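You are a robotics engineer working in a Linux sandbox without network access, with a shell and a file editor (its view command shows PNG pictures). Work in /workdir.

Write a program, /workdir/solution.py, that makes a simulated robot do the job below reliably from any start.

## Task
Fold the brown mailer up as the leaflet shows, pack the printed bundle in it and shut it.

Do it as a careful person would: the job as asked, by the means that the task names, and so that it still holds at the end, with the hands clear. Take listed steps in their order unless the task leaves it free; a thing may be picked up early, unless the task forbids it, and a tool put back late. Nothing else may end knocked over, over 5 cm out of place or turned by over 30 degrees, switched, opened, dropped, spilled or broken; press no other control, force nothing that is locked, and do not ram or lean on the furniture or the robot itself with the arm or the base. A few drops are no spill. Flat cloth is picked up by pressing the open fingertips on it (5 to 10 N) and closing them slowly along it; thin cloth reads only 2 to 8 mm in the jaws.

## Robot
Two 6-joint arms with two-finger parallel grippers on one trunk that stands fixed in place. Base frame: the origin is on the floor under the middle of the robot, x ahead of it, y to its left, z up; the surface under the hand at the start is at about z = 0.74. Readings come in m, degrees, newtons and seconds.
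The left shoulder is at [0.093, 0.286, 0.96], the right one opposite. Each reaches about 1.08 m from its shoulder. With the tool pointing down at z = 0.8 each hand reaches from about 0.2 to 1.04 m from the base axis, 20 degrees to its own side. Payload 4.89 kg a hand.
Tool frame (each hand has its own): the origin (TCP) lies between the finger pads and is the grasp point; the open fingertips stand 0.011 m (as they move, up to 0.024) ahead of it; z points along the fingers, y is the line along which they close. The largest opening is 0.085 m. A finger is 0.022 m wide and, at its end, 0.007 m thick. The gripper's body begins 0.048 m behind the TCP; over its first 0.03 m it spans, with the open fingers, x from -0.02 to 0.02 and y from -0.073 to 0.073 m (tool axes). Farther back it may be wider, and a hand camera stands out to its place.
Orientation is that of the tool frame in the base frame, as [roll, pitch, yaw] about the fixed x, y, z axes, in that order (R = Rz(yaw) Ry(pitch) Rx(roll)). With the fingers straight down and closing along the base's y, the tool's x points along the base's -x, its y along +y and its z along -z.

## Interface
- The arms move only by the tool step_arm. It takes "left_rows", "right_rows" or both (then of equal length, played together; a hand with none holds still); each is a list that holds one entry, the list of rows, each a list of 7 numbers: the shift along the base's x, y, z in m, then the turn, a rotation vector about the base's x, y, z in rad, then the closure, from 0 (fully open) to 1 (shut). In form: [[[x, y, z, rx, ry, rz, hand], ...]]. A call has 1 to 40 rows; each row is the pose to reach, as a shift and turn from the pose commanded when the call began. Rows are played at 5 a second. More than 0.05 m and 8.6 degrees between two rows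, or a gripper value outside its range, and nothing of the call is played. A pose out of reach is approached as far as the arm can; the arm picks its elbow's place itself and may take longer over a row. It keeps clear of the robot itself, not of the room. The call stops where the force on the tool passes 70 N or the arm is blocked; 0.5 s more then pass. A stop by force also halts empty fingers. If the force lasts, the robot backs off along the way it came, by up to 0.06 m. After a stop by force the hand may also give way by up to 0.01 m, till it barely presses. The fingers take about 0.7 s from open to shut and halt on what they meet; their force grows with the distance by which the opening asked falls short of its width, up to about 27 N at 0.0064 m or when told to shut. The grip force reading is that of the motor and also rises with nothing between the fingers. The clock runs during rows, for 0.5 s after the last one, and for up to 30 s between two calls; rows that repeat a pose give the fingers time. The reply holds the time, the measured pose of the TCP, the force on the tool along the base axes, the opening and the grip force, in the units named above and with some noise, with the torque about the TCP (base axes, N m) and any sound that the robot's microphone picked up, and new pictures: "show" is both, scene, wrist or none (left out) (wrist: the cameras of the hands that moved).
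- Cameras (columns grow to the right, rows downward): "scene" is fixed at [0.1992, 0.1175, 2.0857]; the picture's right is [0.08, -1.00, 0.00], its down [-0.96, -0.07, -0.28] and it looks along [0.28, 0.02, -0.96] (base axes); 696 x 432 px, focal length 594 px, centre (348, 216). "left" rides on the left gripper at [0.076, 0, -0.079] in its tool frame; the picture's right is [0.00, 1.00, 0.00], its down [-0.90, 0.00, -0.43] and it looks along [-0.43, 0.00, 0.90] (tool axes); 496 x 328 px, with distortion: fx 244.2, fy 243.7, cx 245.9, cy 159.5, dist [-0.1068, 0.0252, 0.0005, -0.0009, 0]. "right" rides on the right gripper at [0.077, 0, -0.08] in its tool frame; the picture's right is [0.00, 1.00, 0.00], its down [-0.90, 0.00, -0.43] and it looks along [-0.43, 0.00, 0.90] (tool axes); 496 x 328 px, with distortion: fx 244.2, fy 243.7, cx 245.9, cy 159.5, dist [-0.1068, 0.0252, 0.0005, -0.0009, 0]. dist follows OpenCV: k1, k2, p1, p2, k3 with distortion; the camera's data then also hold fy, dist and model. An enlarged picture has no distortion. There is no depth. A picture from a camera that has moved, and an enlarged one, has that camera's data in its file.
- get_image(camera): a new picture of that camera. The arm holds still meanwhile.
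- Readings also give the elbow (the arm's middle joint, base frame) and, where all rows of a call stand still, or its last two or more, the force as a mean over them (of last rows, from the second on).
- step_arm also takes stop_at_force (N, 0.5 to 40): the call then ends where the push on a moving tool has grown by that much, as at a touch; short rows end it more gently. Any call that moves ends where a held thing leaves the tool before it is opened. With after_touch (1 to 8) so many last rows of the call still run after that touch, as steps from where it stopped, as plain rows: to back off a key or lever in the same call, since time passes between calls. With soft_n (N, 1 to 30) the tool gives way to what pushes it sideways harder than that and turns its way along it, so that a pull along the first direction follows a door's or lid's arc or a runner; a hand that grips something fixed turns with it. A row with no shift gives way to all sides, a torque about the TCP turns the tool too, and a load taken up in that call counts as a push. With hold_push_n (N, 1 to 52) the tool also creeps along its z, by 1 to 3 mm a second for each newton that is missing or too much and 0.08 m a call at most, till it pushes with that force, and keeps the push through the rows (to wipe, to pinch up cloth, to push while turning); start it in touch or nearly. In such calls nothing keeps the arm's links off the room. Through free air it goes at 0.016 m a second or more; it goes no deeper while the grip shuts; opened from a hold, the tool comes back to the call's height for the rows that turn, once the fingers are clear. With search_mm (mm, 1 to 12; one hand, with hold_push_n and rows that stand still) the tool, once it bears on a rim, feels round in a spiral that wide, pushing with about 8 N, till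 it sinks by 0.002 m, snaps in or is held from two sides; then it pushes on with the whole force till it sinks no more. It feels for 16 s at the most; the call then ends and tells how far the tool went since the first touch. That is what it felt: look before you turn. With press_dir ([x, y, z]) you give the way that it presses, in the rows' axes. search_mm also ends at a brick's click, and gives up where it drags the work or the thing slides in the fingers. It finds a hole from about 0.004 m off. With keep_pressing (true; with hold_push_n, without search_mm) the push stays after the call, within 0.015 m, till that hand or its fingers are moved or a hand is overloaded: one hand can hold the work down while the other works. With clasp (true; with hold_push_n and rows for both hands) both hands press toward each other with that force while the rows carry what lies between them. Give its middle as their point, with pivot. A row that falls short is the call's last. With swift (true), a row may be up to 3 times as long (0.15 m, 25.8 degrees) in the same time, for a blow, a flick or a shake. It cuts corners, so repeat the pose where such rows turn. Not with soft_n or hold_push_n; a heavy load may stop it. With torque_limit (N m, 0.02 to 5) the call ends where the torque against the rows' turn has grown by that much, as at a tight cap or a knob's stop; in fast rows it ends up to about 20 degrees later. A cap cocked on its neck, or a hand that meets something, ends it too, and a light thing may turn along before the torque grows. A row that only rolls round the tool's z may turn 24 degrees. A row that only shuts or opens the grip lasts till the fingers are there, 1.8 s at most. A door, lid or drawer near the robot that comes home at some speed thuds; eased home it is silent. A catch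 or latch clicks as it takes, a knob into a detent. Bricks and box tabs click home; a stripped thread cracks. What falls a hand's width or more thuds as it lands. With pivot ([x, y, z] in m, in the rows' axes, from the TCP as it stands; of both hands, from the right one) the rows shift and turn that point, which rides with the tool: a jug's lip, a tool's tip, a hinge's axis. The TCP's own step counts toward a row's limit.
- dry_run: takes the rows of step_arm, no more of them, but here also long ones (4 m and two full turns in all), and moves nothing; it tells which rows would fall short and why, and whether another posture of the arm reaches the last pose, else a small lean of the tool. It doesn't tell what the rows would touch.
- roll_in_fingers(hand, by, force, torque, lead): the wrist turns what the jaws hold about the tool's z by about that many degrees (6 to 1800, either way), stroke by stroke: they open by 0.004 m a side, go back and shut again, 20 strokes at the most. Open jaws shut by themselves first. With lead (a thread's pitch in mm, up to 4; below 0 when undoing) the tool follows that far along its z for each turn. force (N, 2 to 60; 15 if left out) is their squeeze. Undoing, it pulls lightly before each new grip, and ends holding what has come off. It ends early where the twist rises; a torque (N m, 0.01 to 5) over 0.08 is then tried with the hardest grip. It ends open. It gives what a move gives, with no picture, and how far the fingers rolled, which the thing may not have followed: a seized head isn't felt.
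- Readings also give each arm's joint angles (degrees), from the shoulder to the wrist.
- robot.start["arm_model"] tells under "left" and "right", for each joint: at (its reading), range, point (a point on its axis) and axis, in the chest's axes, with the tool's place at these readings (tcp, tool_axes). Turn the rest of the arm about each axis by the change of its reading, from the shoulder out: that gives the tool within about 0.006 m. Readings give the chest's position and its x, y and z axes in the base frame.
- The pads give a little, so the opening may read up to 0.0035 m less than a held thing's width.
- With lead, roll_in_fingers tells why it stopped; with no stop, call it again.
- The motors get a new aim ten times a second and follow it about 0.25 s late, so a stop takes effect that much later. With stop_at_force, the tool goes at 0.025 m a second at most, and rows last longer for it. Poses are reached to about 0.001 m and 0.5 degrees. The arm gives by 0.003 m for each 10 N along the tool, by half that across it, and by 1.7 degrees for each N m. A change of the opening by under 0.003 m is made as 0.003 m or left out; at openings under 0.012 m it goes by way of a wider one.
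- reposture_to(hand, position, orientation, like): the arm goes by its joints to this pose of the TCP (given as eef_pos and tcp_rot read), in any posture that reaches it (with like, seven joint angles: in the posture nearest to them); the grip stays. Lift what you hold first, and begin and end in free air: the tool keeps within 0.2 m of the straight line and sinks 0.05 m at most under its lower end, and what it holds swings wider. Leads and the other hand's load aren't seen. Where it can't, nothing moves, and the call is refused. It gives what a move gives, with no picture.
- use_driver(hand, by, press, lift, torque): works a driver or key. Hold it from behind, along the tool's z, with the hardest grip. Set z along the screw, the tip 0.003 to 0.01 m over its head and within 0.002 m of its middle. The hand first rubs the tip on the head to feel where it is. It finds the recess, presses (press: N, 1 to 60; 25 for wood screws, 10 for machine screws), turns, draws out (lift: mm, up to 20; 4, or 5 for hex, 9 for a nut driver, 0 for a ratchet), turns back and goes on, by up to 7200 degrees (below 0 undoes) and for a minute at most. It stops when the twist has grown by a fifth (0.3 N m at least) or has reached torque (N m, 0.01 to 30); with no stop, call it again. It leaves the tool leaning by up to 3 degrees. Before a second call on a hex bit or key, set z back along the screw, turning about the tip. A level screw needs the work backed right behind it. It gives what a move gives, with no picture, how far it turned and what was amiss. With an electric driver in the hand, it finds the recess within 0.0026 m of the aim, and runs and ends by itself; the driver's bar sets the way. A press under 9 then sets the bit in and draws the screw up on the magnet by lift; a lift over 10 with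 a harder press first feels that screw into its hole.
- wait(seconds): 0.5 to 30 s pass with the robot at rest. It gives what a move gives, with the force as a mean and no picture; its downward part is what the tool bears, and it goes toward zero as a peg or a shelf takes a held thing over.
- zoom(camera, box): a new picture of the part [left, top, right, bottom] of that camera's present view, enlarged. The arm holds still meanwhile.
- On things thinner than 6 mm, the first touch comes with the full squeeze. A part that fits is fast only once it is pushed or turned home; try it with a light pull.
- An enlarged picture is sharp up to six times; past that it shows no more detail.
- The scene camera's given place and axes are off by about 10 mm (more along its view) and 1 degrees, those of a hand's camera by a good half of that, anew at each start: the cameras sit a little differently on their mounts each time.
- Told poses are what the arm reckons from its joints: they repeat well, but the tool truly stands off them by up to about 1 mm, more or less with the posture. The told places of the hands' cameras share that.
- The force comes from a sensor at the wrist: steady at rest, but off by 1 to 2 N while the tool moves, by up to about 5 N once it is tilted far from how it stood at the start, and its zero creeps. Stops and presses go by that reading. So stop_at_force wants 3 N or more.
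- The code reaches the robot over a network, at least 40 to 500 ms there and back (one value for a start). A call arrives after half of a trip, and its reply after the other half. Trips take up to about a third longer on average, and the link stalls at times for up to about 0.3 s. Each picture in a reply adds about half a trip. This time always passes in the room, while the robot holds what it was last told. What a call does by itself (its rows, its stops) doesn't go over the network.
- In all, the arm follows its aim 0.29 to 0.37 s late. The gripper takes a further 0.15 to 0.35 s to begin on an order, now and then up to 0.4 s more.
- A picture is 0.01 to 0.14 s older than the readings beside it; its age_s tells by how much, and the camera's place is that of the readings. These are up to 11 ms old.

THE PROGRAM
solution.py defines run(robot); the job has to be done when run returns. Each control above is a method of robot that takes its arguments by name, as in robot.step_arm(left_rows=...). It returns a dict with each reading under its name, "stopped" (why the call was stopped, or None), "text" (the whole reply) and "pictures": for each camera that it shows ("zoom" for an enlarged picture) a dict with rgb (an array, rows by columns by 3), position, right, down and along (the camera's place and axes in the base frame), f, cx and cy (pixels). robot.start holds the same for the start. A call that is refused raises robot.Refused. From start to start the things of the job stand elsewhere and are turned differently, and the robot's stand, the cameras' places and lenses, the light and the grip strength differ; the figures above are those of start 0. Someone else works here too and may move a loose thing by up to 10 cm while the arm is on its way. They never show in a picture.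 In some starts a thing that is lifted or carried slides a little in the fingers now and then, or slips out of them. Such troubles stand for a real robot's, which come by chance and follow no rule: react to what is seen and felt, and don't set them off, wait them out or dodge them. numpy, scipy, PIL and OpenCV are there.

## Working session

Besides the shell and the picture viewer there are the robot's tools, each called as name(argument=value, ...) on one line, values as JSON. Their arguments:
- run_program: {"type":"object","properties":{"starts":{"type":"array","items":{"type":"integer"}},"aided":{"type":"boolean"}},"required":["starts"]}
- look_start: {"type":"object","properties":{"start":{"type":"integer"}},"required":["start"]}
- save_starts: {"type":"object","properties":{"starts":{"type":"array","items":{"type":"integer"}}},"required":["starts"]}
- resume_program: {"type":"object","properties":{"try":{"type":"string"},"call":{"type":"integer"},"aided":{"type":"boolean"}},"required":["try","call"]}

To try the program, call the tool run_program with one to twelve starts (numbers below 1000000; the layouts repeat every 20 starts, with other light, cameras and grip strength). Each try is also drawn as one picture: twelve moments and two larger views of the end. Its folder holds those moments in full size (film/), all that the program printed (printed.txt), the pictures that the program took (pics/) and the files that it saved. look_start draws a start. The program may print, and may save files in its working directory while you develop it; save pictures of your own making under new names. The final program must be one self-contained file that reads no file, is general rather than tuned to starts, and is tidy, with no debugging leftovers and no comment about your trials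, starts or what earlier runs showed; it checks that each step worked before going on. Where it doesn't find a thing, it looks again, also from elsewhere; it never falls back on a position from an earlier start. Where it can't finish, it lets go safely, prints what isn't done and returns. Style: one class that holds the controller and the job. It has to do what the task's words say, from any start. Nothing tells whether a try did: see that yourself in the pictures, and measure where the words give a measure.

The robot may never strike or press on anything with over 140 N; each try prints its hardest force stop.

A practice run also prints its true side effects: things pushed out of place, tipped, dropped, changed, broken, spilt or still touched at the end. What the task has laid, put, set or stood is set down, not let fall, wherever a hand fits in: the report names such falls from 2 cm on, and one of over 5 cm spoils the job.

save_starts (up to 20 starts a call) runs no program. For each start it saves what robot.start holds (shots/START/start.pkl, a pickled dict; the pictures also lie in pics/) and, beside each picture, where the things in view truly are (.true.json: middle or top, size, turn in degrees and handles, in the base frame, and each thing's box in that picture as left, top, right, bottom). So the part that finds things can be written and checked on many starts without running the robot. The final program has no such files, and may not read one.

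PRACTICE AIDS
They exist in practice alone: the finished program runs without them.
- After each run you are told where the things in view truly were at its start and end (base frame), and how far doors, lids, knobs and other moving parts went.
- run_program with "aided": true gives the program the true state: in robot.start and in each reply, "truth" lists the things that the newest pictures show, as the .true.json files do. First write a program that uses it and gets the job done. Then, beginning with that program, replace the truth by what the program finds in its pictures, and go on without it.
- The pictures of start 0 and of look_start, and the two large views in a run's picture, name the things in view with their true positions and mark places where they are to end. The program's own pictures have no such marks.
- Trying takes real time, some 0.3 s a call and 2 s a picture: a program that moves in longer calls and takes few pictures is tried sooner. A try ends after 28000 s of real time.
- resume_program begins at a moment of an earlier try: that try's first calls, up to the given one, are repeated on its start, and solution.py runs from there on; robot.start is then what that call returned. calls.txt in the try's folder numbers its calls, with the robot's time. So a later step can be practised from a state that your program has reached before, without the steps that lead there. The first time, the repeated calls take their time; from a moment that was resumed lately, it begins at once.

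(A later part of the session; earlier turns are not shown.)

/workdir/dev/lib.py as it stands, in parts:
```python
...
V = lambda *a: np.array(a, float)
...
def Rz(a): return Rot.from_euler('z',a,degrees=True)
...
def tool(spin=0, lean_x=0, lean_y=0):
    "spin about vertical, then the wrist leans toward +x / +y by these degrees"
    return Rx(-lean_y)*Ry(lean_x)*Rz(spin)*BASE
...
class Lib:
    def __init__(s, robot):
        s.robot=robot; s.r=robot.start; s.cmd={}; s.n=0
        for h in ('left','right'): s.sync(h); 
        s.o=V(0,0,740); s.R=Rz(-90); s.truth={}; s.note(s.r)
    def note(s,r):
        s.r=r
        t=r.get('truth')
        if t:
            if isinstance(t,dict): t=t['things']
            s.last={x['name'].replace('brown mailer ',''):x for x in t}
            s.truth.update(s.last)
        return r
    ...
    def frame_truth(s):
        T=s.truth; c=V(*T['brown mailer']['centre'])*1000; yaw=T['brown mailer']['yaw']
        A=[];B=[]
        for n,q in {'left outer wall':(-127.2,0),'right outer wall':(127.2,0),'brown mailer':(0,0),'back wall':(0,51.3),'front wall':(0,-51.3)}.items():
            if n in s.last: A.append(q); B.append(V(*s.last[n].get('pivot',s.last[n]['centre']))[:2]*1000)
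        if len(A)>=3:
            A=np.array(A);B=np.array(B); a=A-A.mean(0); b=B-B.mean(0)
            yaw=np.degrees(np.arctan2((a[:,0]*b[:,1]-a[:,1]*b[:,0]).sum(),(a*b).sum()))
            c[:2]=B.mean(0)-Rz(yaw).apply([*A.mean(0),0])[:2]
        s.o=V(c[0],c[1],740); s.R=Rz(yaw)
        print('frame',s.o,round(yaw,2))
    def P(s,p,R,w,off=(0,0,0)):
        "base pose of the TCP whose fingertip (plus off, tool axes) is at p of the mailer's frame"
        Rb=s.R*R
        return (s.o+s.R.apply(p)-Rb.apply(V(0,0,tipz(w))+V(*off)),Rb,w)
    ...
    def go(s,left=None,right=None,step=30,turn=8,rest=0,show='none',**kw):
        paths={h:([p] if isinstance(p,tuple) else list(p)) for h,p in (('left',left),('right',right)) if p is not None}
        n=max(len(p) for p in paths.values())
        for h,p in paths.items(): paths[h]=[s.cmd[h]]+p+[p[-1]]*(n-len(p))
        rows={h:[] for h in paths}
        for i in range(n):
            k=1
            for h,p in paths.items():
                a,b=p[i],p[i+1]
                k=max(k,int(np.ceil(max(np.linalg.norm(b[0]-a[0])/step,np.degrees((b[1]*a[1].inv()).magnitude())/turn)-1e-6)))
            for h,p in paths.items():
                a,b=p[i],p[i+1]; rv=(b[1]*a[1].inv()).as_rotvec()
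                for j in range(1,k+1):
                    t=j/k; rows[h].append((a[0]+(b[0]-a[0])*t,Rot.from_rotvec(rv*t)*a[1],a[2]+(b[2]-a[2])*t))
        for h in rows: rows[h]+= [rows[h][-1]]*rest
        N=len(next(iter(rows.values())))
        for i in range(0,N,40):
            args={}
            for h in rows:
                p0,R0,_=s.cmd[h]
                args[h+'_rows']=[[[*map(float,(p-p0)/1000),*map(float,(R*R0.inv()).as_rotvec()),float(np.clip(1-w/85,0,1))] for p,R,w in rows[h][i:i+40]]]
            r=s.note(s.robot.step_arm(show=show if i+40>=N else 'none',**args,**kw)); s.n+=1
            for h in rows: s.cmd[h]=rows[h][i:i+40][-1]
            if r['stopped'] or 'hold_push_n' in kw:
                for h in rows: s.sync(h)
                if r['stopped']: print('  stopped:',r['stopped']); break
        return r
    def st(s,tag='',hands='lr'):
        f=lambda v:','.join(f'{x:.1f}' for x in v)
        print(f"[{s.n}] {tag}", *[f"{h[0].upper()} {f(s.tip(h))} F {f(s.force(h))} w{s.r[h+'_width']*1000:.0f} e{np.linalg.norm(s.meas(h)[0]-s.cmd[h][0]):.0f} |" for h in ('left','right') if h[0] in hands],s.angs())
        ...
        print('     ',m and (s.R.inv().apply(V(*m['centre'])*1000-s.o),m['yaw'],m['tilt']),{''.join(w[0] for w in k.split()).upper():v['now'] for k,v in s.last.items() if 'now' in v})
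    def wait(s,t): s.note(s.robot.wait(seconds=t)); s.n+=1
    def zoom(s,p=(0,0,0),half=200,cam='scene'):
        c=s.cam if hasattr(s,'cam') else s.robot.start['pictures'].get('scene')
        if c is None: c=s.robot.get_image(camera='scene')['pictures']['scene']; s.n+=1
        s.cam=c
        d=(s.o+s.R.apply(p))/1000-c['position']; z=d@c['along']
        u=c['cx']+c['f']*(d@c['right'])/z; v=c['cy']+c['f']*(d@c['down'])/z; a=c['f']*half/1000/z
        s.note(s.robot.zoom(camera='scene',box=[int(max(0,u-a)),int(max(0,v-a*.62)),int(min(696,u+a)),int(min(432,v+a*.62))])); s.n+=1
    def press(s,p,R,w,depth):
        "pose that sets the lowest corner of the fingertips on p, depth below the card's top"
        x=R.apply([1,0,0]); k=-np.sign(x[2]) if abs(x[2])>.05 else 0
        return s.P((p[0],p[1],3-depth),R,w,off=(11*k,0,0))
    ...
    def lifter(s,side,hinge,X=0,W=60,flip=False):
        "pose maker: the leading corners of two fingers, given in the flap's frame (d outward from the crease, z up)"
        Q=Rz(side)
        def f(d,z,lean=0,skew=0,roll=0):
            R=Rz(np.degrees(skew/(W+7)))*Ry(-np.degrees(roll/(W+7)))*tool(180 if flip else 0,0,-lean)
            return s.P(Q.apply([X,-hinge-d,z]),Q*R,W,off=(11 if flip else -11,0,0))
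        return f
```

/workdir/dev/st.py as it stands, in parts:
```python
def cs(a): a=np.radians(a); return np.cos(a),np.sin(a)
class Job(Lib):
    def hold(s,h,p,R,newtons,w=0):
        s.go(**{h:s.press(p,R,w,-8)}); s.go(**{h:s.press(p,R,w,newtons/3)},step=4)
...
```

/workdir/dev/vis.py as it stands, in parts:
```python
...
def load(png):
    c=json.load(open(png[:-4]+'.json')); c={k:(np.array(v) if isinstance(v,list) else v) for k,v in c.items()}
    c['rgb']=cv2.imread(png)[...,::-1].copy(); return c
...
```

```bash
cd /workdir; cat dev/st.py; cat dev/e3.py; cat dev/e2.py; cat dev/mk.sh; cat dev/pics.py; cat dev/vis.py; cat runs/017_start4/printed.txt
```

```text
def cs(a): a=np.radians(a); return np.cos(a),np.sin(a)
class Job(Lib):
    def hold(s,h,p,R,newtons,w=0):
        s.go(**{h:s.press(p,R,w,-8)}); s.go(**{h:s.press(p,R,w,newtons/3)},step=4)
    def pry(s,h,f,E,push,lift,holder=None):
        "walk two fingertips under the edge at E; returns the edge's distance and the table's height"
        s.go(**{h:f(E+9,5,0,6)},step=15)
        s.go(**{h:f(E+9,-1.5,0,6)},step=3); z=s.tip(h)[2]
        z0=z+.1
        s.go(**{h:[f(E+9,z0+.6,0,6),f(E+6,z0,0,6),f(E+3-push/3,z0,0,6)]},step=3)
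        a,b=f(E+9,z0,0,6)[0],f(E+8,z0,0,6)[0]
        E=E+9-(s.meas(h)[0]-a)@(b-a)-3; s.st(f'edge {E:.1f} z {z:.1f}',h[0])
        i=push/3
        s.go(**{h:f(E+3-i,z0,0,6)},**(holder or {}))
        s.go(**{h:f(E+3-i,z0+lift/2,0,6,lift)},rest=1); s.st('A up')
        s.go(**{h:[f(E-i+.8,z0+lift/2,0,0,lift),f(E+3-i,z0+lift/2,0,-6,lift),f(E+3-i,z0+1,0,-6,0),f(E-i,z0+1.5)]}); s.st('both',h[0])
        return E,z0
    def front(s,top=125):
        L=tool(0,0,35); f=s.lifter(0,51.3)
        s.go(left=s.press((0,5),L,0,-15),right=f(62,60,0,6))
        s.hold('left',(0,5),L,28)
        E,z0=s.pry('right',f,53.1,10,6,dict(left=s.press((0,-1.5),L,0,28/3)))
        def edge(a,h,l,i=4): c,n=cs(a); lc,ls=cs(l); return f((E-i)*c-h*ls,z0+(E-i)*n-h*lc,l)
        def face(a,l,r=41): c,n=cs(a); return f(r*c+1.5*n,1.5+r*n-1.5*c,l)
        s.go(right=[edge(*k) for k in ((14,6,8),(22,6,15),(32,8,15),(45,10,15),(60,12,15))],step=6); s.st('60')
        s.go(right=[face(a,10) for a in np.linspace(75,top,6)],left=s.press((0,1),L,0,28/3),step=6,rest=1); s.st('top')
        s.go(right=[face(a,10) for a in np.linspace(top,70,5)]+[f(30,80)],left=s.press((0,3),L,0,7),step=10); s.st('off','')
        s.go(left=s.press((0,5),L,0,-80))
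    def back(s,top=125):
        H=tool(-90,50); X=70; f=s.lifter(180,51.3,-X,flip=True)
        s.go(right=[s.P((170,-60,110),tool(-45,25),0),s.press((165,0),H,0,-70)],left=f(208,80,0,6))
        s.hold('right',(165,0),H,28)
        E,z0=s.pry('left',f,199.2,5,8)
        def edge(a,h,l,i=3): c,n=cs(a); lc,ls=cs(l); return f((E-i)*c-h*ls,z0+(E-i)*n-h*lc,l)
        def face(a,l,r=180): c,n=cs(a); return f(r*c+1.5*n,1.5+r*n-1.5*c,l)
        for k in ((6,8,12,3),(12,8,20,4),(20,9,20,6),(28,10,20,8),(40,12,20,8),(55,16,15,8)):
            s.go(left=edge(*k),step=10); s.st(str(k[0]),'l')
        s.go(left=[face(a,5) for a in np.linspace(70,top,8)],step=15,rest=1); s.st('top')
        s.go(left=[face(a,5) for a in np.linspace(top,75,6)]+[f(50,230)],step=20); s.st('off','')
        s.go(right=s.press((165,0),H,0,-70))
def run(robot):
    s=Job(robot); s.frame_truth()
    s.drag(390,220,-90)
    s.front(); s.frame_truth()
    s.back(); s.frame_truth(); s.st('end','')
    s.zoom((0,0,60))
def run(robot):
    s=Lib(robot); s.o=V(429.8,190.4,740); s.R=Rz(-94.59)
    L=tool(0,-25,10)
    s.cmd['left']=s.P((30,15,-4),L,0)
    s.go(right=s.P((30,-122,40),tool(),60))
    for name,R,w,z in (('closed',tool(),0,0),('open',tool(90),40,0),('lean about closing axis',tool(90,15),40,3),('lean other',tool(0,15),0,2)):
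        s.go(right=s.P((200,10,20),R,w),rest=2); f0=s.force('right')
        s.go(right=s.P((200,10,z),R,w),step=5); 
        s.go(right=s.P((175,10,z),R,w),step=5); f=s.force('right')-f0
        s.wait(2); g=s.force('right')-f0
        print(name,f,'%.2f'%(f[0]/f[2]),g,s.angs())
        s.go(right=s.P((175,10,20),R,w))
    # pad face on the front edge
    X=45
    def pad(y,z,lean,w=80): return s.P((X,-104.4+y,z),tool(90,0,-lean),w,off=(0,w/2,0))
    print(tool(90).apply([0,1,0]))
    s.go(left=[s.P((30,15,20),L,0),s.P((X,40,20),tool(0,-20,30),0)])
    s.go(right=[s.P((175,10,40),tool(90),80)],left=s.P((X,40,-2),tool(0,-20,30),0))
    s.go(right=[pad(-5,30,5),pad(-5,5,5)]); s.go(right=pad(-5,.5,5),show='both'); s.st('down')
    s.go(right=pad(4,.5,5),left=s.P((X,36,-2),tool(0,-20,30),0)); s.st('in')
    for a in (5,10,15,22,30):
        a=np.radians(a); s.go(right=pad(53-49*np.cos(a),.5+49*np.sin(a),5+np.degrees(a)/2)); s.st('','r')
#!/bin/bash
cat /workdir/dev/lib.py /workdir/dev/st.py /workdir/dev/$1 > /workdir/solution.py
import sys,glob,cv2,numpy as np,os
# usage: pics.py [run] pattern [cols] [scale] [first] [count]
runs=sorted(glob.glob('/workdir/runs/*'),key=os.path.getmtime)
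a=sys.argv[1:]
d=runs[-1] if a[0]=='-' else glob.glob(f'/workdir/runs/{a[0]}_*')[0]
fs=sorted([f for p in a[1].split(',') for f in glob.glob(f'{d}/{p}.png') if not os.path.basename(f).startswith('000_')])
cols=int(a[2]) if len(a)>2 else 2; sc=float(a[3]) if len(a)>3 else 1
if len(a)>4: fs=fs[int(a[4]):]
if len(a)>5: fs=fs[:int(a[5])]
W,H=int(696*sc),int(432*sc); ims=[]
for f in fs:
    im=cv2.imread(f); k=min(W/im.shape[1],H/im.shape[0]); im=cv2.resize(im,None,fx=k,fy=k,interpolation=cv2.INTER_AREA)[:H,:W]
    g=min(2.0,125/max(im.mean(),1)); im=np.clip(im*g,0,255).astype('uint8')
    t=np.zeros((H,W,3),'uint8'); t[:im.shape[0],:im.shape[1]]=im
    cv2.putText(t,os.path.basename(f)[:-4],(4,14),0,.45,(0,255,255),1); ims.append(t)
while len(ims)%cols: ims.append(np.zeros((H,W,3),'uint8'))
cv2.imwrite('/workdir/dev/a.png',np.vstack([np.hstack(ims[i:i+cols]) for i in range(0,len(ims),cols)]))
print(d,len(fs))
import numpy as np, cv2, json, glob
def load(png):
    c=json.load(open(png[:-4]+'.json')); c={k:(np.array(v) if isinstance(v,list) else v) for k,v in c.items()}
    c['rgb']=cv2.imread(png)[...,::-1].copy(); return c
def project(c,P):
    d=np.asarray(P,float)/1000-c['position']; z=d@c['along']; x=d@c['right']/z; y=d@c['down']/z
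    ok=z>0.02
    if 'dist' in c:
        k1,k2,p1,p2,k3=c['dist']; r=x*x+y*y; g=1+r*(k1+r*(k2+r*k3)); ok=ok&(r<2.5)
        x,y=x*g+2*p1*x*y+p2*(r+2*x*x),y*g+p1*(r+2*y*y)+2*p2*x*y
    return np.where(ok,c['cx']+c['f']*x,-1e3),np.where(ok,c['cy']+c.get('fy',c['f'])*y,-1e3)
def rect(c,o,yaw,xr,yr,z=743,res=1.0):
    X,Y=np.meshgrid(np.arange(xr[0],xr[1],res),np.arange(yr[1],yr[0],-res)); a=np.radians(yaw)
    P=np.stack([o[0]+X*np.cos(a)-Y*np.sin(a),o[1]+X*np.sin(a)+Y*np.cos(a),np.full_like(X,z)],-1)
    u,v=project(c,P); return cv2.remap(c['rgb'],u.astype('f4'),v.astype('f4'),cv2.INTER_LINEAR)
def grid(im,xr,yr,res,d=50):
    im=im.copy()
    for x in range(int(np.ceil(xr[0]/d)*d),int(xr[1]),d):
        u=int((x-xr[0])/res); im[::4,u]=(0,255,255); cv2.putText(im,str(x),(u+2,10),0,.35,(0,255,255),1)
    for y in range(int(np.floor(yr[0]/d)*d+d),int(yr[1]),d):
        v=int((yr[1]-y)/res); im[v,::4]=(0,255,255); cv2.putText(im,str(y),(2,v-2),0,.35,(0,255,255),1)
    return im
frame [452. 171. 740.] -97.24
[3] down L -150.3,19.9,3.2 F -0.4,-0.2,9.0 w0 e2 | R 150.0,19.8,3.5 F 1.4,-0.0,4.6 w0 e2 | box 0,0,1 y-97 t0 
[4] dragged L -150.0,21.4,3.1 F 0.9,3.6,8.6 w0 e3 | R 150.4,21.0,3.2 F 3.6,1.8,4.8 w0 e2 | box 4,10,2 y-91 t0 
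frame [399.4 215.7 740. ] -91.1
[11] edge 52.5 z 0.6 R 0.9,-117.8,1.4 F -0.1,-6.3,0.1 w60 e3 | box -0,1,1 y-91 t0 
[13] A up L -0.3,-4.1,8.5 F -2.7,9.7,24.6 w0 e11 | R 1.1,-117.0,3.4 F 1.6,-7.8,-0.2 w60 e3 | box -0,1,1 y-91 t0 FW=5
[14] both R -0.2,-114.7,1.6 F -1.8,-9.2,-2.2 w60 e3 | box -0,1,1 y-91 t0 FW=6
[15] 60 L -0.1,-4.1,8.5 F -2.3,10.2,24.7 w0 e11 | R -0.2,-85.8,29.2 F 0.1,-7.9,2.7 w60 e3 | box -0,1,1 y-91 t0 FW=59
[16] top L -0.1,-3.7,8.6 F 1.3,7.6,27.7 w0 e10 | R -0.3,-43.5,36.7 F 0.8,-12.9,5.0 w60 e5 | box -0,1,1 y-91 t0 FW=118
[17] off box -0,1,1 y-91 t0 FW=60
frame [400.4 215.6 740. ] -91.04
[24] edge 199.0 z 0.4 L 68.7,264.4,1.7 F -1.0,5.8,0.6 w60 e2 | box -0,-0,1 y-91 t0 FW=60
[26] A up L 68.0,263.9,5.2 F -0.5,2.9,-1.1 w60 e2 | R 158.2,-0.5,10.9 F 2.5,-2.7,26.4 w0 e9 | box -0,-0,2 y-91 t0 FW=60 BW=2 L=1
[27] both L 70.6,261.1,3.1 F 0.9,2.8,0.5 w60 e2 | box -0,-0,1 y-91 t0 FW=60 L=1
[28] 6 L 68.5,258.4,12.4 F -4.6,8.6,0.4 w61 e4 | box -0,-2,2 y-90 t0 FW=60 BW=2 L=2
[29] 12 L 67.7,254.1,31.8 F -4.7,10.6,1.7 w61 e5 | box -0,-4,2 y-90 t0 FW=60 BW=5 L=6 TF=2
[30] 20 L 67.0,245.7,57.2 F -6.1,14.8,3.3 w61 e7 | box 1,-5,2 y-90 t0 FW=60 BW=7 L=13 TF=5
[31] 28 L 67.0,232.1,80.8 F -7.3,13.2,6.7 w62 e7 | box 1,-5,2 y-89 t0 FW=60 BW=5 L=26 TF=8
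[32] 40 L 68.8,205.7,110.5 F -3.8,7.0,4.8 w61 e3 | box 1,-5,2 y-89 t0 FW=60 BW=3 L=43 TF=8
[33] 55 L 70.1,166.7,138.8 F 0.1,0.6,0.4 w60 e1 | box 1,-5,1 y-89 t0 FW=60 L=19
[34] top L 69.9,-40.1,149.4 F -0.1,-0.2,0.9 w60 e1 | R 158.6,-1.3,11.0 F 4.1,-4.4,26.8 w0 e9 | box 1,-5,1 y-89 t0 FW=60 L=19
[35] off box 1,-5,1 y-89 t0 FW=60 L=19
frame [395.3 215.  740. ] -89.14
[36] end box 0,-0,2 y-89 t0 FW=60 L=19
```

```bash
cd /workdir; ls start0 start0/pics runs/017_start4 runs/017_start4/*/ ; cat shots/4/pics/*scene*.true.json | head -c 6000
```

```text
runs/017_start4:
calls.txt
film
film.png
pics
printed.txt
solution.py

runs/017_start4/film/:
00_0s.png
01_9s.png
02_15s.png
03_21s.png
04_26s.png
05_32s.png
06_43s.png
07_48s.png
08_53s.png
09_63s.png
10_68s.png
11_68s.png

runs/017_start4/pics/:
000_left.json
000_left.png
000_right.json
000_right.png
000_scene.json
000_scene.png
048_zoom.json
048_zoom.png

start0:
pics

start0/pics:
000_left.json
000_left.png
000_right.json
000_right.png
000_scene.json
000_scene.png
{"time_s": 0.0, "things": [{"name": "brown mailer", "centre": [0.452, 0.171, 0.741], "size": [0.254, 0.103, 0.003], "yaw": -97.0, "tilt": 0, "foot_top_z": [0.74, 0.743], "box": [316, 163, 384, 266]}, {"name": "printed bundle", "centre": [0.529, -0.143, 0.766], "size": [0.222, 0.044, 0.04], "yaw": -156.0, "tilt": 0, "foot_top_z": [0.746, 0.786], "box": [396, 334, 420, 359]}, {"name": "brown mailer inside", "top": [0.456, 0.17, 0.743], "size": [0.21, 0.076], "yaw": -97.0}, {"name": "bundle board", "centre": [0.529, -0.143, 0.743], "size": [0.09, 0.24, 0.006], "yaw": 114.0, "tilt": 0, "foot_top_z": [0.74, 0.746], "box": [386, 267, 446, 367]}, {"name": "brown mailer right lid wing", "centre": [0.589, 0.017, 0.741], "handles": [[0.597, -0.001, 0.741]], "moves": "turns",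 "axis": [-0.99, 0.13, 0.0], "pivot": [0.589, 0.036, 0.741], "now": 0.0, "shut_open": [90.0, 0.0], "box": [403, 233, 437, 255]}, {"name": "brown mailer right back ear", "centre": [0.51, 0.016, 0.741], "handles": [[0.504, 0.0, 0.741]], "moves": "turns", "axis": [-0.99, 0.13, 0.0], "pivot": [0.515, 0.038, 0.741], "now": 0.0, "shut_open": [90.0, 0.0], "box": [384, 247, 405, 270]}, {"name": "brown mailer right inner wall", "centre": [0.425, -0.04, 0.741], "handles": [[0.423, -0.058, 0.741]], "moves": "turns", "axis": [-0.99, 0.13, 0.0], "pivot": [0.428, -0.015, 0.741], "now": 0.0, "shut_open": [90.0, 0.0], "box": [352, 277, 396, 309]}, {"name": "brown mailer right wall top", "centre": [0.429, -0.012, 0.741], "moves": "turns", "axis": [-0.99, 0.13, 0.0], "pivot": [0.429, -0.008, 0.741], "now": 0.0, "shut_open": [90.0, 0.0], "box": [352, 275, 390, 289]}, {"name": "brown mailer right outer wall", "centre": [0.433, 0.018, 0.741], "moves": "turns", "axis": [-0.99, 0.13, 0.0], "pivot": [0.436, 0.045, 0.741], "now": -0.0, "shut_open": [90.0, 0.0], "box": [344, 254, 391, 287]}, {"name": "brown mailer left back ear", "centre": [0.547, 0.306, 0.741], "handles": [[0.545, 0.324, 0.741]], "moves": "turns", "axis": [0.99, -0.13, 0.0], "pivot": [0.546, 0.284, 0.741], "now": 0.0, "shut_open": [90.0, 0.0], "box": [350, 145, 372, 164]}, {"name": "brown mailer left lid wing", "centre": [0.623, 0.285, 0.741], "handles": [[0.636, 0.3, 0.741]], "moves": "turns", "axis": [0.99, -0.13, 0.0], "pivot": [0.619, 0.266, 0.741], "now": 0.0, "shut_open": [90.0, 0.0], "box": [374, 139, 406, 161]}, {"name": "brown mailer left outer wall", "centre": [0.472, 0.324, 0.741], "moves": "turns", "axis": [0.99, -0.13, 0.0], "pivot": [0.468, 0.297, 0.741], "now": -0.0, "shut_open": [90.0, 0.0], "box": [310, 145, 353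, 174]}, {"name": "brown mailer left wall top", "centre": [0.476, 0.353, 0.741], "moves": "turns", "axis": [0.99, -0.13, 0.0], "pivot": [0.475, 0.35, 0.741], "now": 0.0, "shut_open": [90.0, 0.0], "box": [311, 144, 346, 156]}, {"name": "brown mailer left inner wall", "centre": [0.479, 0.382, 0.741], "handles": [[0.482, 0.4, 0.741]], "moves": "turns", "axis": [0.99, -0.13, 0.0], "pivot": [0.476, 0.356, 0.741], "now": 0.0, "shut_open": [90.0, 0.0], "box": [307, 128, 346, 154]}, {"name": "brown mailer right front ear", "centre": [0.358, 0.036, 0.741], "handles": [[0.359, 0.018, 0.741]], "moves": "turns", "axis": [-0.99, 0.13, 0.0], "pivot": [0.358, 0.058, 0.741], "now": -0.0, "shut_open": [90.0, 0.0], "box": [324, 265, 347, 287]}, {"name": "mailer leaflet", "centre": [0.826, 0.299, 0.873], "size": [0.42, 0.193, 0.265], "yaw": -84.0, "tilt": 0, "foot_top_z": [0.74, 1.005], "box": [386, 0, 568, 196]}]}
```

View /workdir/start0/pics/000_scene.png

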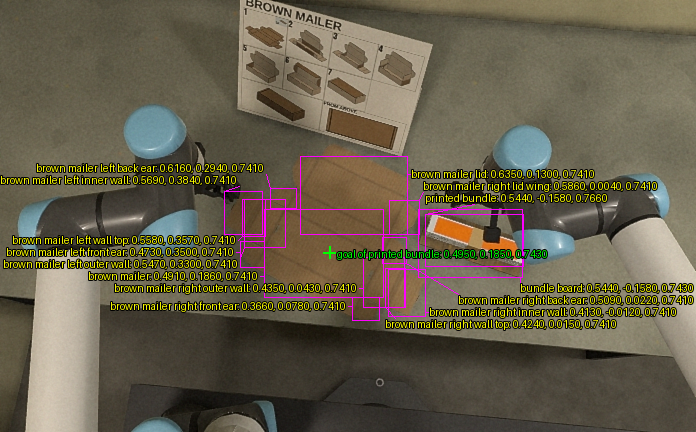

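```bash
cd /workdir; cut -c1-150 runs/017_start4/calls.txt | head -50; python3 dev/pics.py 017 'film/*' 3 0.7 2 6
```

```text
1 2.3 s step_arm
2 3.6 s step_arm
3 5.0 s step_arm
4 8.7 s step_arm
5 10.1 s step_arm
6 12.3 s step_arm
7 13.2 s step_arm
8 15.0 s step_arm
9 16.5 s step_arm
10 17.9 s step_arm
11 19.8 s step_arm
12 20.8 s step_arm
13 21.9 s step_arm
14 23.4 s step_arm
15 26.0 s step_arm
16 29.5 s step_arm
17 32.2 s step_arm
18 33.6 s step_arm
19 37.7 s step_arm
20 39.1 s step_arm
21 40.8 s step_arm
22 42.7 s step_arm
23 44.1 s step_arm
24 45.8 s step_arm
25 46.9 s step_arm
26 48.0 s step_arm
27 49.6 s step_arm
28 50.8 s step_arm
29 52.0 s step_arm
30 53.3 s step_arm
31 54.6 s step_arm
32 56.2 s step_arm
33 58.1 s step_arm
34 62.6 s step_arm
35 66.3 s step_arm
36 67.7 s step_arm
37 67.8 s zoom
/workdir/runs/017_start4 6
```

View /workdir/dev/a.png

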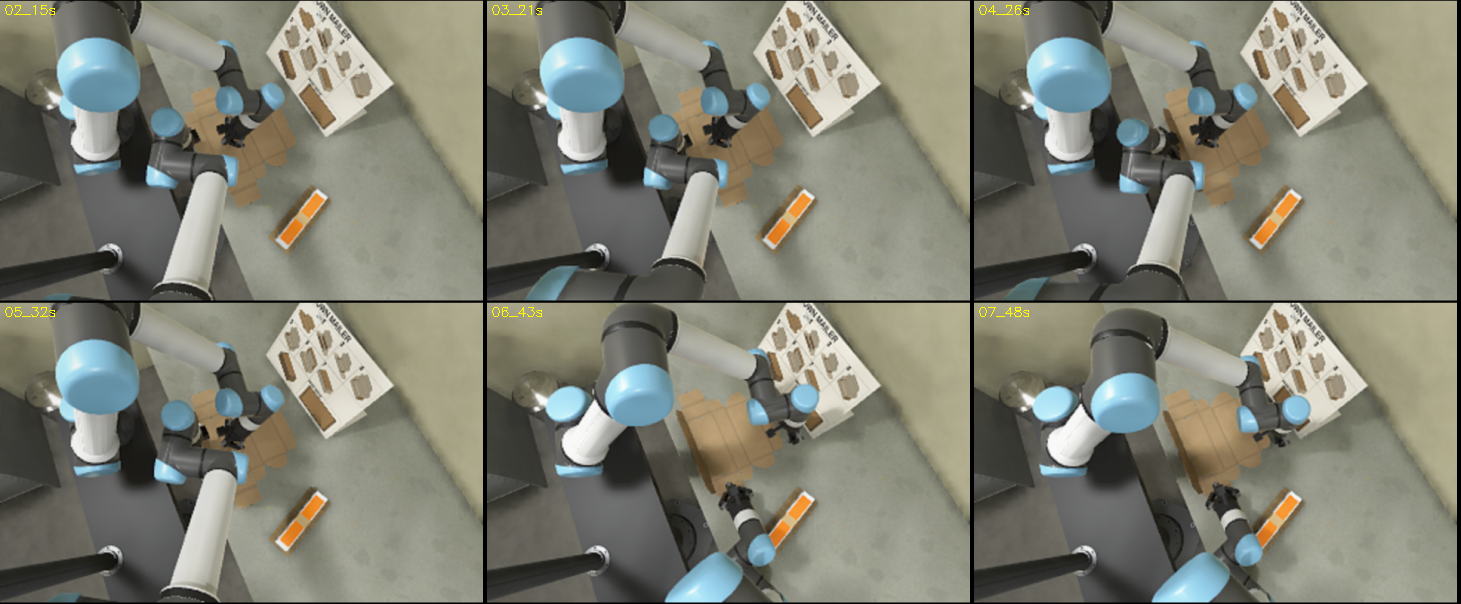

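```bash
cd /workdir; python3 - <<'E'
import re
t=open('dev/lib.py').read()
t=t.replace("""        s.o=V(0,0,740); s.R=Rz(-90); s.truth={}; s.note(s.r)
""","""        s.o=V(0,0,740); s.R=Rz(-90); s.truth={}; s.note(s.r); s.hist={}; s.mem={}
        if STATE:
            s.n=STATE['n']; s.o=V(*STATE['o']); s.R=Rz(STATE['yaw']); s.mem=STATE.get('mem',{})
            for h,(p,q,w) in STATE['cmd'].items(): s.cmd[h]=(V(*p),Rot.from_quat(q),w)
    def snap(s):
        s.hist[s.n]=dict(n=s.n,o=s.o.tolist(),yaw=float(s.R.as_euler('xyz',degrees=True)[2]),mem=s.mem,cmd={h:(p.tolist(),R.as_quat().tolist(),float(w)) for h,(p,R,w) in s.cmd.items()})
        json.dump(s.hist,open('hist.json','w'))
""")
t=t.replace("""                if r['stopped']: print('  stopped:',r['stopped']); break
""","""                if r['stopped']: print('  stopped:',r['stopped']); s.snap(); break
            s.snap()
""")
t=t.replace("def wait(s,t): s.note(s.robot.wait(seconds=t)); s.n+=1","def wait(s,t): s.note(s.robot.wait(seconds=t)); s.n+=1; s.snap()")
t=t.replace("int(min(432,v+a*.62))])); s.n+=1","int(min(432,v+a*.62))])); s.n+=1; s.snap()")
t=t.replace("        print('frame',s.o,round(yaw,2))","        print('frame',s.o,round(yaw,2)); s.snap()")
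open('dev/lib.py','w').write(t)
E
cat > dev/mk.sh <<'E'
#!/bin/bash
# mk.sh eX.py [run call]
cd /workdir
if [ -n "$2" ]; then python3 -c "
import json,glob
d=glob.glob('runs/$2_*')[0]; f=glob.glob(d+'/**/hist.json',recursive=True)[0]
print('STATE=',json.load(open(f))['$3'])" > solution.py; else echo "STATE=None" > solution.py; fi
cat dev/lib.py dev/st.py dev/$1 >> solution.py
python3 -m py_compile solution.py
E
cat > dev/e2.py <<'E'
def run(robot):
    s=Job(robot); s.o=V(399.4,215.7,740); s.R=Rz(-91.1); s.n=15
    L=tool(0,0,35); f=s.lifter(0,51.3)
    s.cmd['left']=s.press((0,-1.5),L,0,28/3)
    def face(a,l,r=41): c,n=cs(a); return f(r*c+1.5*n,1.5+r*n-1.5*c,l)
    s.go(right=face(75,10),left=s.press((0,1),L,0,28/3),step=6); s.st('75','r')
    for a in (90,100,110,118,125):
        s.go(right=face(a,10),step=6,rest=1); s.st(str(a),'lr' if a>115 else 'r')
    s.go(show='both',right=face(125,10))
    for a in (115,105,95,85,75,65):
        s.go(right=face(a,10),step=6,rest=1); s.st(str(a),'r')
    s.go(right=f(35,80)); s.st('off','')
    s.go(left=s.press((0,5),L,0,-80)); s.go(left=s.P((-200,50,200),tool(),0))
    # pinch and turn
    def pinch(a,w,r=15,X=0):
        c,n=cs(a); return s.P((X,-51.3-r*c,1.5+r*n),tool(90,0,a-90),w)
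    a=s.last['front wall']['now']
    s.go(right=[pinch(a,30,90),pinch(a,30,17)]); s.go(right=pinch(a,0,17),rest=2); s.st('pinched','r')
    s.go(right=pinch(a,0,15.5),rest=1); s.st('pressed','r')
    for a in (90,110,125,135):
        s.go(right=pinch(a,0,15.5),turn=5,rest=1); s.st(f'{a} T {s.R.inv().apply(s.r["right_ft_torque"])*100}','r')
    for a in (120,105,90):
        s.go(right=pinch(a,0,15.5),turn=5,rest=1); s.st(f'{a} T {s.R.inv().apply(s.r["right_ft_torque"])*100}','r')
    s.go(right=pinch(90,40,17),rest=2); s.go(right=pinch(90,40,90)); s.st('off','')
E
dev/mk.sh e2.py
```

```text
(no output)
```

resume_program(try="017_start4", call=15, aided=true)

```text
start 4: the program ran to its end; ended at 70 s after 28 calls; force stops 0; side effects: none; picture: runs/018_start4/film.png
truly, at the start (base frame, m): brown mailer middle [0.452, 0.171, 0.741], turned -97.0 degrees; printed bundle middle [0.529, -0.143, 0.766], turned -156.0 degrees; brown mailer inside top [0.456, 0.17, 0.743], turned -97.0 degrees; bundle board middle [0.529, -0.143, 0.743], turned 114.0 degrees; brown mailer right lid wing middle [0.589, 0.017, 0.741], turned to 0.0 degrees (shut 90.0, open 0.0); brown mailer right back ear middle [0.51, 0.016, 0.741], turned to 0.0 degrees (shut 90.0, open 0.0); brown mailer right inner wall middle [0.425, -0.04, 0.741], turned to 0.0 degrees (shut 90.0, open 0.0); brown mailer right wall top middle [0.429, -0.012, 0.741], turned to 0.0 degrees (shut 90.0, open 0.0); brown mailer right outer wall middle [0.433, 0.018, 0.741], turned to -0.0 degrees (shut 90.0, open 0.0); brown mailer left back ear middle [0.547, 0.306, 0.741], turned to 0.0 degrees (shut 90.0, open 0.0); brown mailer left lid wing middle [0.623, 0.285, 0.741],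 turned to 0.0 degrees (shut 90.0, open 0.0); brown mailer left outer wall middle [0.472, 0.324, 0.741], turned to -0.0 degrees (shut 90.0, open 0.0); brown mailer left wall top middle [0.476, 0.353, 0.741], turned to 0.0 degrees (shut 90.0, open 0.0); brown mailer left inner wall middle [0.479, 0.382, 0.741], turned to 0.0 degrees (shut 90.0, open 0.0); brown mailer right front ear middle [0.358, 0.036, 0.741], turned to -0.0 degrees (shut 90.0, open 0.0); mailer leaflet middle [0.826, 0.299, 0.873], turned -84.0 degrees
truly, at the end (base frame, m): brown mailer middle [0.403, 0.215, 0.742], turned -92.0 degrees; printed bundle middle [0.529, -0.143, 0.766], turned -156.0 degrees; brown mailer inside top [0.407, 0.215, 0.743], turned -92.0 degrees; brown mailer front wall middle [0.344, 0.217, 0.767], turned to 73.3 degrees (shut 90.0, open 0.0); brown mailer left front ear middle [0.348, 0.363, 0.765], turned to -0.5 degrees (shut 90.0, open 0.0); brown mailer back wall middle [0.481, 0.213, 0.742], turned to -0.0 degrees (shut 90.0, open 0.0); brown mailer right outer wall middle [0.399, 0.061, 0.742], turned to 0.0 degrees (shut 90.0, open 0.0); brown mailer left outer wall middle [0.408, 0.369, 0.742], turned to 0.1 degrees (shut 90.0, open 0.0); brown mailer right wall top middle [0.398, 0.031, 0.742], turned to 0.1 degrees (shut 90.0, open 0.0); brown mailer left wall top middle [0.408, 0.399, 0.742], turned to 0.1 degrees (shut 90.0, open 0.0); brown mailer right back ear middle [0.476, 0.067, 0.742], turned to 0.0 degrees (shut 90.0, open 0.0); brown mailer left back ear middle [0.484, 0.359, 0.742], turned to 0.1 degrees (shut 90.0, open 0.0); brown mailer left inner wall middle [0.409, 0.428, 0.742], turned to -0.0 degrees (shut 90.0, open 0.0); brown mailer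 lid middle [0.558, 0.211, 0.742], turned to 0.0 degrees (shut 90.0, open 0.0); brown mailer right inner wall middle [0.397, 0.002, 0.742], turned to -0.0 degrees (shut 90.0, open 0.0); brown mailer left lid wing middle [0.562, 0.346, 0.742], turned to 0.1 degrees (shut 90.0, open 0.0)
truly, parts that move: brown mailer right lid wing turns from 90 (shut) to 0 (open) degrees: 0 at the start, 0 to 0 on the way, 0 at the end; brown mailer right back ear turns from 90 (shut) to 0 (open) degrees: 0 at the start, 0 to 0 on the way, 0 at the end; brown mailer right inner wall turns from 90 (shut) to 0 (open) degrees: 0 at the start, 0 to 0 on the way, -0 at the end; brown mailer right wall top turns from 90 (shut) to 0 (open) degrees: 0 at the start, 0 to 0.1 on the way, 0.1 at the end; brown mailer right outer wall turns from 90 (shut) to 0 (open) degrees: -0 at the start, -0 to -0 on the way, 0 at the end; brown mailer left back ear turns from 90 (shut) to 0 (open) degrees: 0 at the start, 0 to 0.1 on the way, 0.1 at the end; brown mailer left lid wing turns from 90 (shut) to 0 (open) degrees: 0 at the start, 0 to 0.1 on the way, 0.1 at the end; brown mailer left outer wall turns from 90 (shut) to 0 (open) degrees: -0 at the start, -0 to 0.1 on the way, 0.1 at the end
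[16] 75 R 0.3,-73.2,36.3 F -2.5,-4.3,-3.0 w60 e3 | box -0,1,1 y-91 t0 FW=76
[17] 90 R 0.3,-63.1,38.2 F 0.0,-6.4,-2.2 w60 e3 | box -0,1,1 y-91 t0 FW=90
[18] 100 R 0.1,-56.7,38.1 F -0.7,-6.7,-2.1 w60 e2 | box -0,1,1 y-91 t0 FW=99
[19] 110 R 0.3,-49.2,37.1 F -0.2,-6.7,-1.0 w60 e2 | box -0,1,1 y-91 t0 FW=110
[20] 118 L -0.1,-3.9,8.6 F 1.1,6.3,28.3 w0 e10 | R 0.0,-45.0,36.9 F -0.4,-11.4,1.9 w60 e1 | box -0,1,1 y-91 t0 FW=116
[21] 125 L -0.1,-3.8,8.7 F 1.0,9.0,26.6 w0 e10 | R -0.9,-41.2,36.2 F 2.4,-13.9,6.6 w60 e3 | box -0,1,1 y-91 t0 FW=121
[23] 115 R -0.4,-45.6,37.9 F -0.2,-6.8,1.7 w60 e1 | box -0,1,1 y-91 t0 FW=115
[24] 105 R -0.6,-50.7,39.4 F -0.4,-2.0,2.1 w60 e2 | box -0,1,1 y-91 t0 FW=107
[25] 95 R 0.3,-57.9,40.4 F -0.7,-1.5,0.3 w60 e2 | box -0,1,1 y-91 t0 FW=97
[26] 85 R 0.5,-64.4,39.6 F 0.3,-1.0,1.6 w60 e3 | box -0,1,1 y-91 t0 FW=88
[27] 75 R 0.5,-71.4,38.2 F 0.4,-0.2,0.2 w60 e3 | box -0,1,1 y-91 t0 FW=78
[28] 65 R 0.9,-78.1,35.3 F 0.3,0.6,-0.1 w60 e3 | box -0,1,1 y-91 t0 FW=71
[29] off box -0,1,1 y-91 t0 FW=66
[33] pinched R 0.4,-55.0,15.3 F 0.4,1.0,1.4 w3 e3 | box -0,3,2 y-91 t0 FW=66
[34] pressed R 0.3,-55.1,15.2 F -0.1,1.2,4.0 w3 e2 | box -0,3,1 y-91 t0 FW=66
[35] 90 T [16.  -0.7  8. ] R 0.3,-48.6,16.7 F 0.1,-0.5,2.3 w3 e3 | box 1,4,2 y-91 t0 FW=90
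[36] 110 T [29.  51.6 -1. ] R 0.3,-42.3,15.6 F 0.2,-1.3,2.0 w3 e4 | box 1,4,2 y-91 t0 FW=110
[37] 125 T [ 35.1  45.7 -18. ] R 0.3,-39.2,14.1 F 1.4,-1.5,1.4 w3 e3 | box -0,4,2 y-91 t0 FW=124
[38] 135 T [45.4 29.9 10. ] R 0.1,-37.2,12.4 F 0.2,-3.5,2.9 w3 e3 | box -0,4,1 y-91 t0 FW=135
[39] 120 T [ 3.3 34.1 -5. ] R -0.2,-40.7,14.7 F 1.3,-0.8,4.7 w3 e3 | box -0,4,1 y-91 t0 FW=120 LFE=-0 RFE=-0
[40] 105 T [12.1 47.2 -5. ] R 0.0,-44.0,16.4 F 1.5,-0.7,3.5 w3 e3 | box -0,4,2 y-91 t0 FW=105 LFE=-0 RFE=-0
[41] 90 T [  3.1  45.1 -10. ] R -0.1,-48.4,16.9 F 1.7,0.6,2.3 w3 e3 | box 1,4,2 y-92 t0 FW=90 LFE=-0 RFE=-0
[43] off box 1,4,2 y-92 t0 FW=73 LFE=-0 RFE=-0
```

```bash
cd /workdir; grep -l "124" runs/*/printed.txt; for r in 005 006 007 008 009 010; do echo == $r; wc -l runs/${r}_*/printed.txt; done; f=$(grep -l "FW.*124\|124\.[0-9]" runs/00*/printed.txt runs/01[0-3]*/printed.txt | head -3); echo $f; ls runs/018_start4
```

```text
runs/011_start4/printed.txt
runs/018_start4/printed.txt
== 005
9 runs/005_start4/printed.txt
== 006
7 runs/006_start4/printed.txt
== 007
11 runs/007_start4/printed.txt
== 008
5 runs/008_start4/printed.txt
== 009
7 runs/009_start4/printed.txt
== 010
7 runs/010_start4/printed.txt
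runs/011_start4/printed.txt
calls.txt
film
film.png
hist.json
pics
printed.txt
solution.py
```

```bash
cd /workdir; cut -c1-220 runs/011_start4/printed.txt; sed -n '/^def run/,$p' runs/011_start4/solution.py; cut -c1-220 runs/010_start4/printed.txt; cut -c1-220 runs/009_start4/printed.txt
```

```text
[1] down L 29.3,22.7,4.8 F -4.8,1.8,26.2 w0 e8 | R 70.0,-122.4,15.0 F 0.3,0.3,-1.1 w0 e0 | box -0,-0,1 y-91 t0 FW=15 LOW=1 ROW=1
[2] 60 L 29.1,23.5,4.5 F -3.7,3.7,24.7 w0 e8 | R 70.1,-90.3,33.7 F 0.5,0.2,-0.5 w0 e0 | box 1,1,1 y-90 t0 FW=16 LOW=0 ROW=0
[3] off R 70.1,-114.7,1.4 F 0.8,0.5,-0.2 w0 e0 | box 1,1,1 y-90 t0 FW=10 LOW=0 ROW=0
[4] 90 L 28.8,24.5,4.8 F -4.7,6.2,24.2 w0 e8 | R 69.8,-65.0,41.6 F 1.1,-5.4,2.5 w0 e1 | box 1,5,1 y-89 t0 FW=81
[5] off R 69.7,-101.3,24.9 F 1.1,0.2,-0.4 w0 e1 | box 1,5,1 y-89 t0 FW=40
[6] 105 L 28.9,24.4,4.8 F -4.7,5.9,24.0 w0 e8 | R 70.0,-55.1,41.2 F 1.4,-5.5,1.7 w0 e2 | box 1,5,1 y-89 t0 FW=92
[7] off R 69.9,-90.5,33.4 F 1.0,0.1,-0.1 w0 e1 | box 1,5,1 y-89 t0 FW=50
[8] 120 L 28.9,24.4,4.8 F -4.6,6.1,24.0 w0 e8 | R 69.9,-45.4,38.1 F 1.2,-5.1,4.2 w0 e2 | box 1,5,1 y-89 t0 FW=107
[9] off R 69.9,-77.9,39.0 F 1.3,0.1,0.1 w0 e0 | box 1,5,1 y-89 t0 FW=66
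[10] 135 L 29.0,24.3,4.8 F -3.9,6.0,23.8 w0 e8 | R 69.0,-35.9,32.9 F -0.1,-3.5,5.4 w0 e2 | box 1,5,1 y-89 t0 FW=124
[11] off R 69.8,-63.9,40.9 F 0.9,-0.4,0.4 w0 e0 | box 1,5,1 y-89 t0 FW=82
[12]  R 70.0,-64.0,40.8 F 1.5,-0.9,0.1 w0 e0 | box 1,5,1 y-89 t0 FW=82
def run(robot):
    s=Lib(robot); s.o=V(377,156.6,740); s.R=Rz(-90.66)
    L=tool(0,-25,10); R=tool(0,15); X=70
    s.cmd['left']=s.P((X-40,21,-3),L,0)
    s.go(right=[s.P((X,-122,15),R,0)],step=10); s.st('down')
    def arc(a,r=40):
        a=np.radians(a)
        if a<=np.pi/2: return s.P((X,-51.3-53*np.cos(a)-12.5,min(1.5+r,53*np.sin(a)-12)),R,0)
        return s.P((X,-51.3-r*np.cos(a)-11-1.5,1.5+r*np.sin(a)+1.5*-np.cos(a)),R,0)
    last=30
    for a in (60,90,105,120,135):
        s.go(right=[arc(b) for b in np.linspace(last,a,6)],step=6,rest=2); s.st(f'{a}','lr')
        last=a-45
        s.go(right=[arc(b) for b in np.linspace(a,last,6)],step=8,rest=2); s.st('off','r')
    s.wait(20); s.st('','r')
    s.zoom()
[1] down L 30.1,25.0,4.7 F -1.3,-6.3,34.1 w0 e10 | R 29.8,-118.4,-10.6 F 0.2,0.2,0.2 w0 e1 | box 0,0,1 y-91 t0 
[2] 28 L 29.1,25.9,5.3 F -2.4,12.0,27.7 w0 e12 | R 30.6,-110.5,9.8 F 0.6,-19.9,-2.1 w0 e7 | box 0,2,4 y-90 t3 FW=14 BW=2 LOW=0 ROW=0
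[3] 36 R 30.6,-105.9,15.6 F 1.9,-16.6,1.3 w0 e6 | box 0,3,1 y-90 t0 FW=29 LOW=1 ROW=1
[4] 45 R 30.4,-101.4,23.0 F 3.8,-18.5,5.8 w0 e6 | box 0,3,1 y-90 t0 FW=38 LOW=1 ROW=1
[5] off R 30.0,-122.1,21.9 F 0.5,0.2,0.1 w0 e0 | box -1,3,1 y-91 t0 FW=15 LOW=1 ROW=1
[6]  R 30.2,-122.0,21.5 F 0.6,0.2,-0.1 w0 e1 | box -1,3,1 y-91 t0 FW=15 LOW=1 ROW=1
[7]  R 30.2,-122.0,21.5 F 0.5,0.6,-0.1 w0 e1 | box -1,3,1 y-91 t0 FW=15 LOW=1 ROW=1
frame [452. 171. 740.] -97.24
[2] down L 0.5,19.8,3.6 F -0.6,-1.8,8.2 w86 e3 | box 0,0,1 y-97 t0 
[3] dragged L 0.4,21.8,3.5 F -0.3,3.4,11.0 w86 e4 | box -7,15,1 y-91 t0 
frame [373.6 156.4 740. ] -90.66
[5] over L 30.0,25.1,15.0 F -0.8,1.6,2.4 w0 e0 | R 29.4,-140.5,100.0 F -0.0,0.2,-0.5 w0 e1 | box 0,0,2 y-91 t0 
[6] down L 30.4,25.1,4.8 F -1.2,-3.8,24.3 w0 e7 | R 30.5,-135.2,9.8 F 0.3,0.0,0.1 w0 e1 | box 0,0,1 y-91 t0 
[7] under L 30.4,25.2,4.8 F -1.2,-3.6,24.4 w0 e7 | R 30.4,-125.1,-8.8 F 0.4,0.6,1.0 w0 e1 | box 0,0,1 y-91 t0 
```

```bash
cd /workdir
cat > dev/e2.py <<'E'
def run(robot):
    s=Job(robot); s.frame_truth()
    L=tool(90,-45); f=s.lifter(0,51.3,X=20,W=0)
    def face(a,l,r=41): c,n=cs(a); return f(r*c+1.5*n,1.5+r*n-1.5*c,l)
    s.go(left=s.press((-100,25),L,0,-90),right=f(40,90,10))
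    s.hold('left',(-100,25),L,28)
    for top,t in ((150,0),(150,15),(165,0),(180,0),(190,5)):
        s.go(right=[face(a,10) for a in np.arange(55,top+1,5)],step=8,rest=1)
        if t: s.wait(t)
        s.st(f'{top}','r')
        s.go(right=[face(a,10) for a in np.arange(top,54,-12.5)]+[face(55,10)],step=12,rest=1); s.st('off','')
    s.wait(20); s.st('20s','')
    # push it back out and see what it keeps
    s.go(right=[f(40,90,10),f(-50,90,0),f(-50,42,0)]);
    for d in (-20,-10,0):
        s.go(right=f(d-22,42,0),step=6); s.st(f'back {d}','r'); s.go(right=f(-50,42,0)); s.st('','')
E
dev/mk.sh e2.py 018 43
```

```text
(no output)
```

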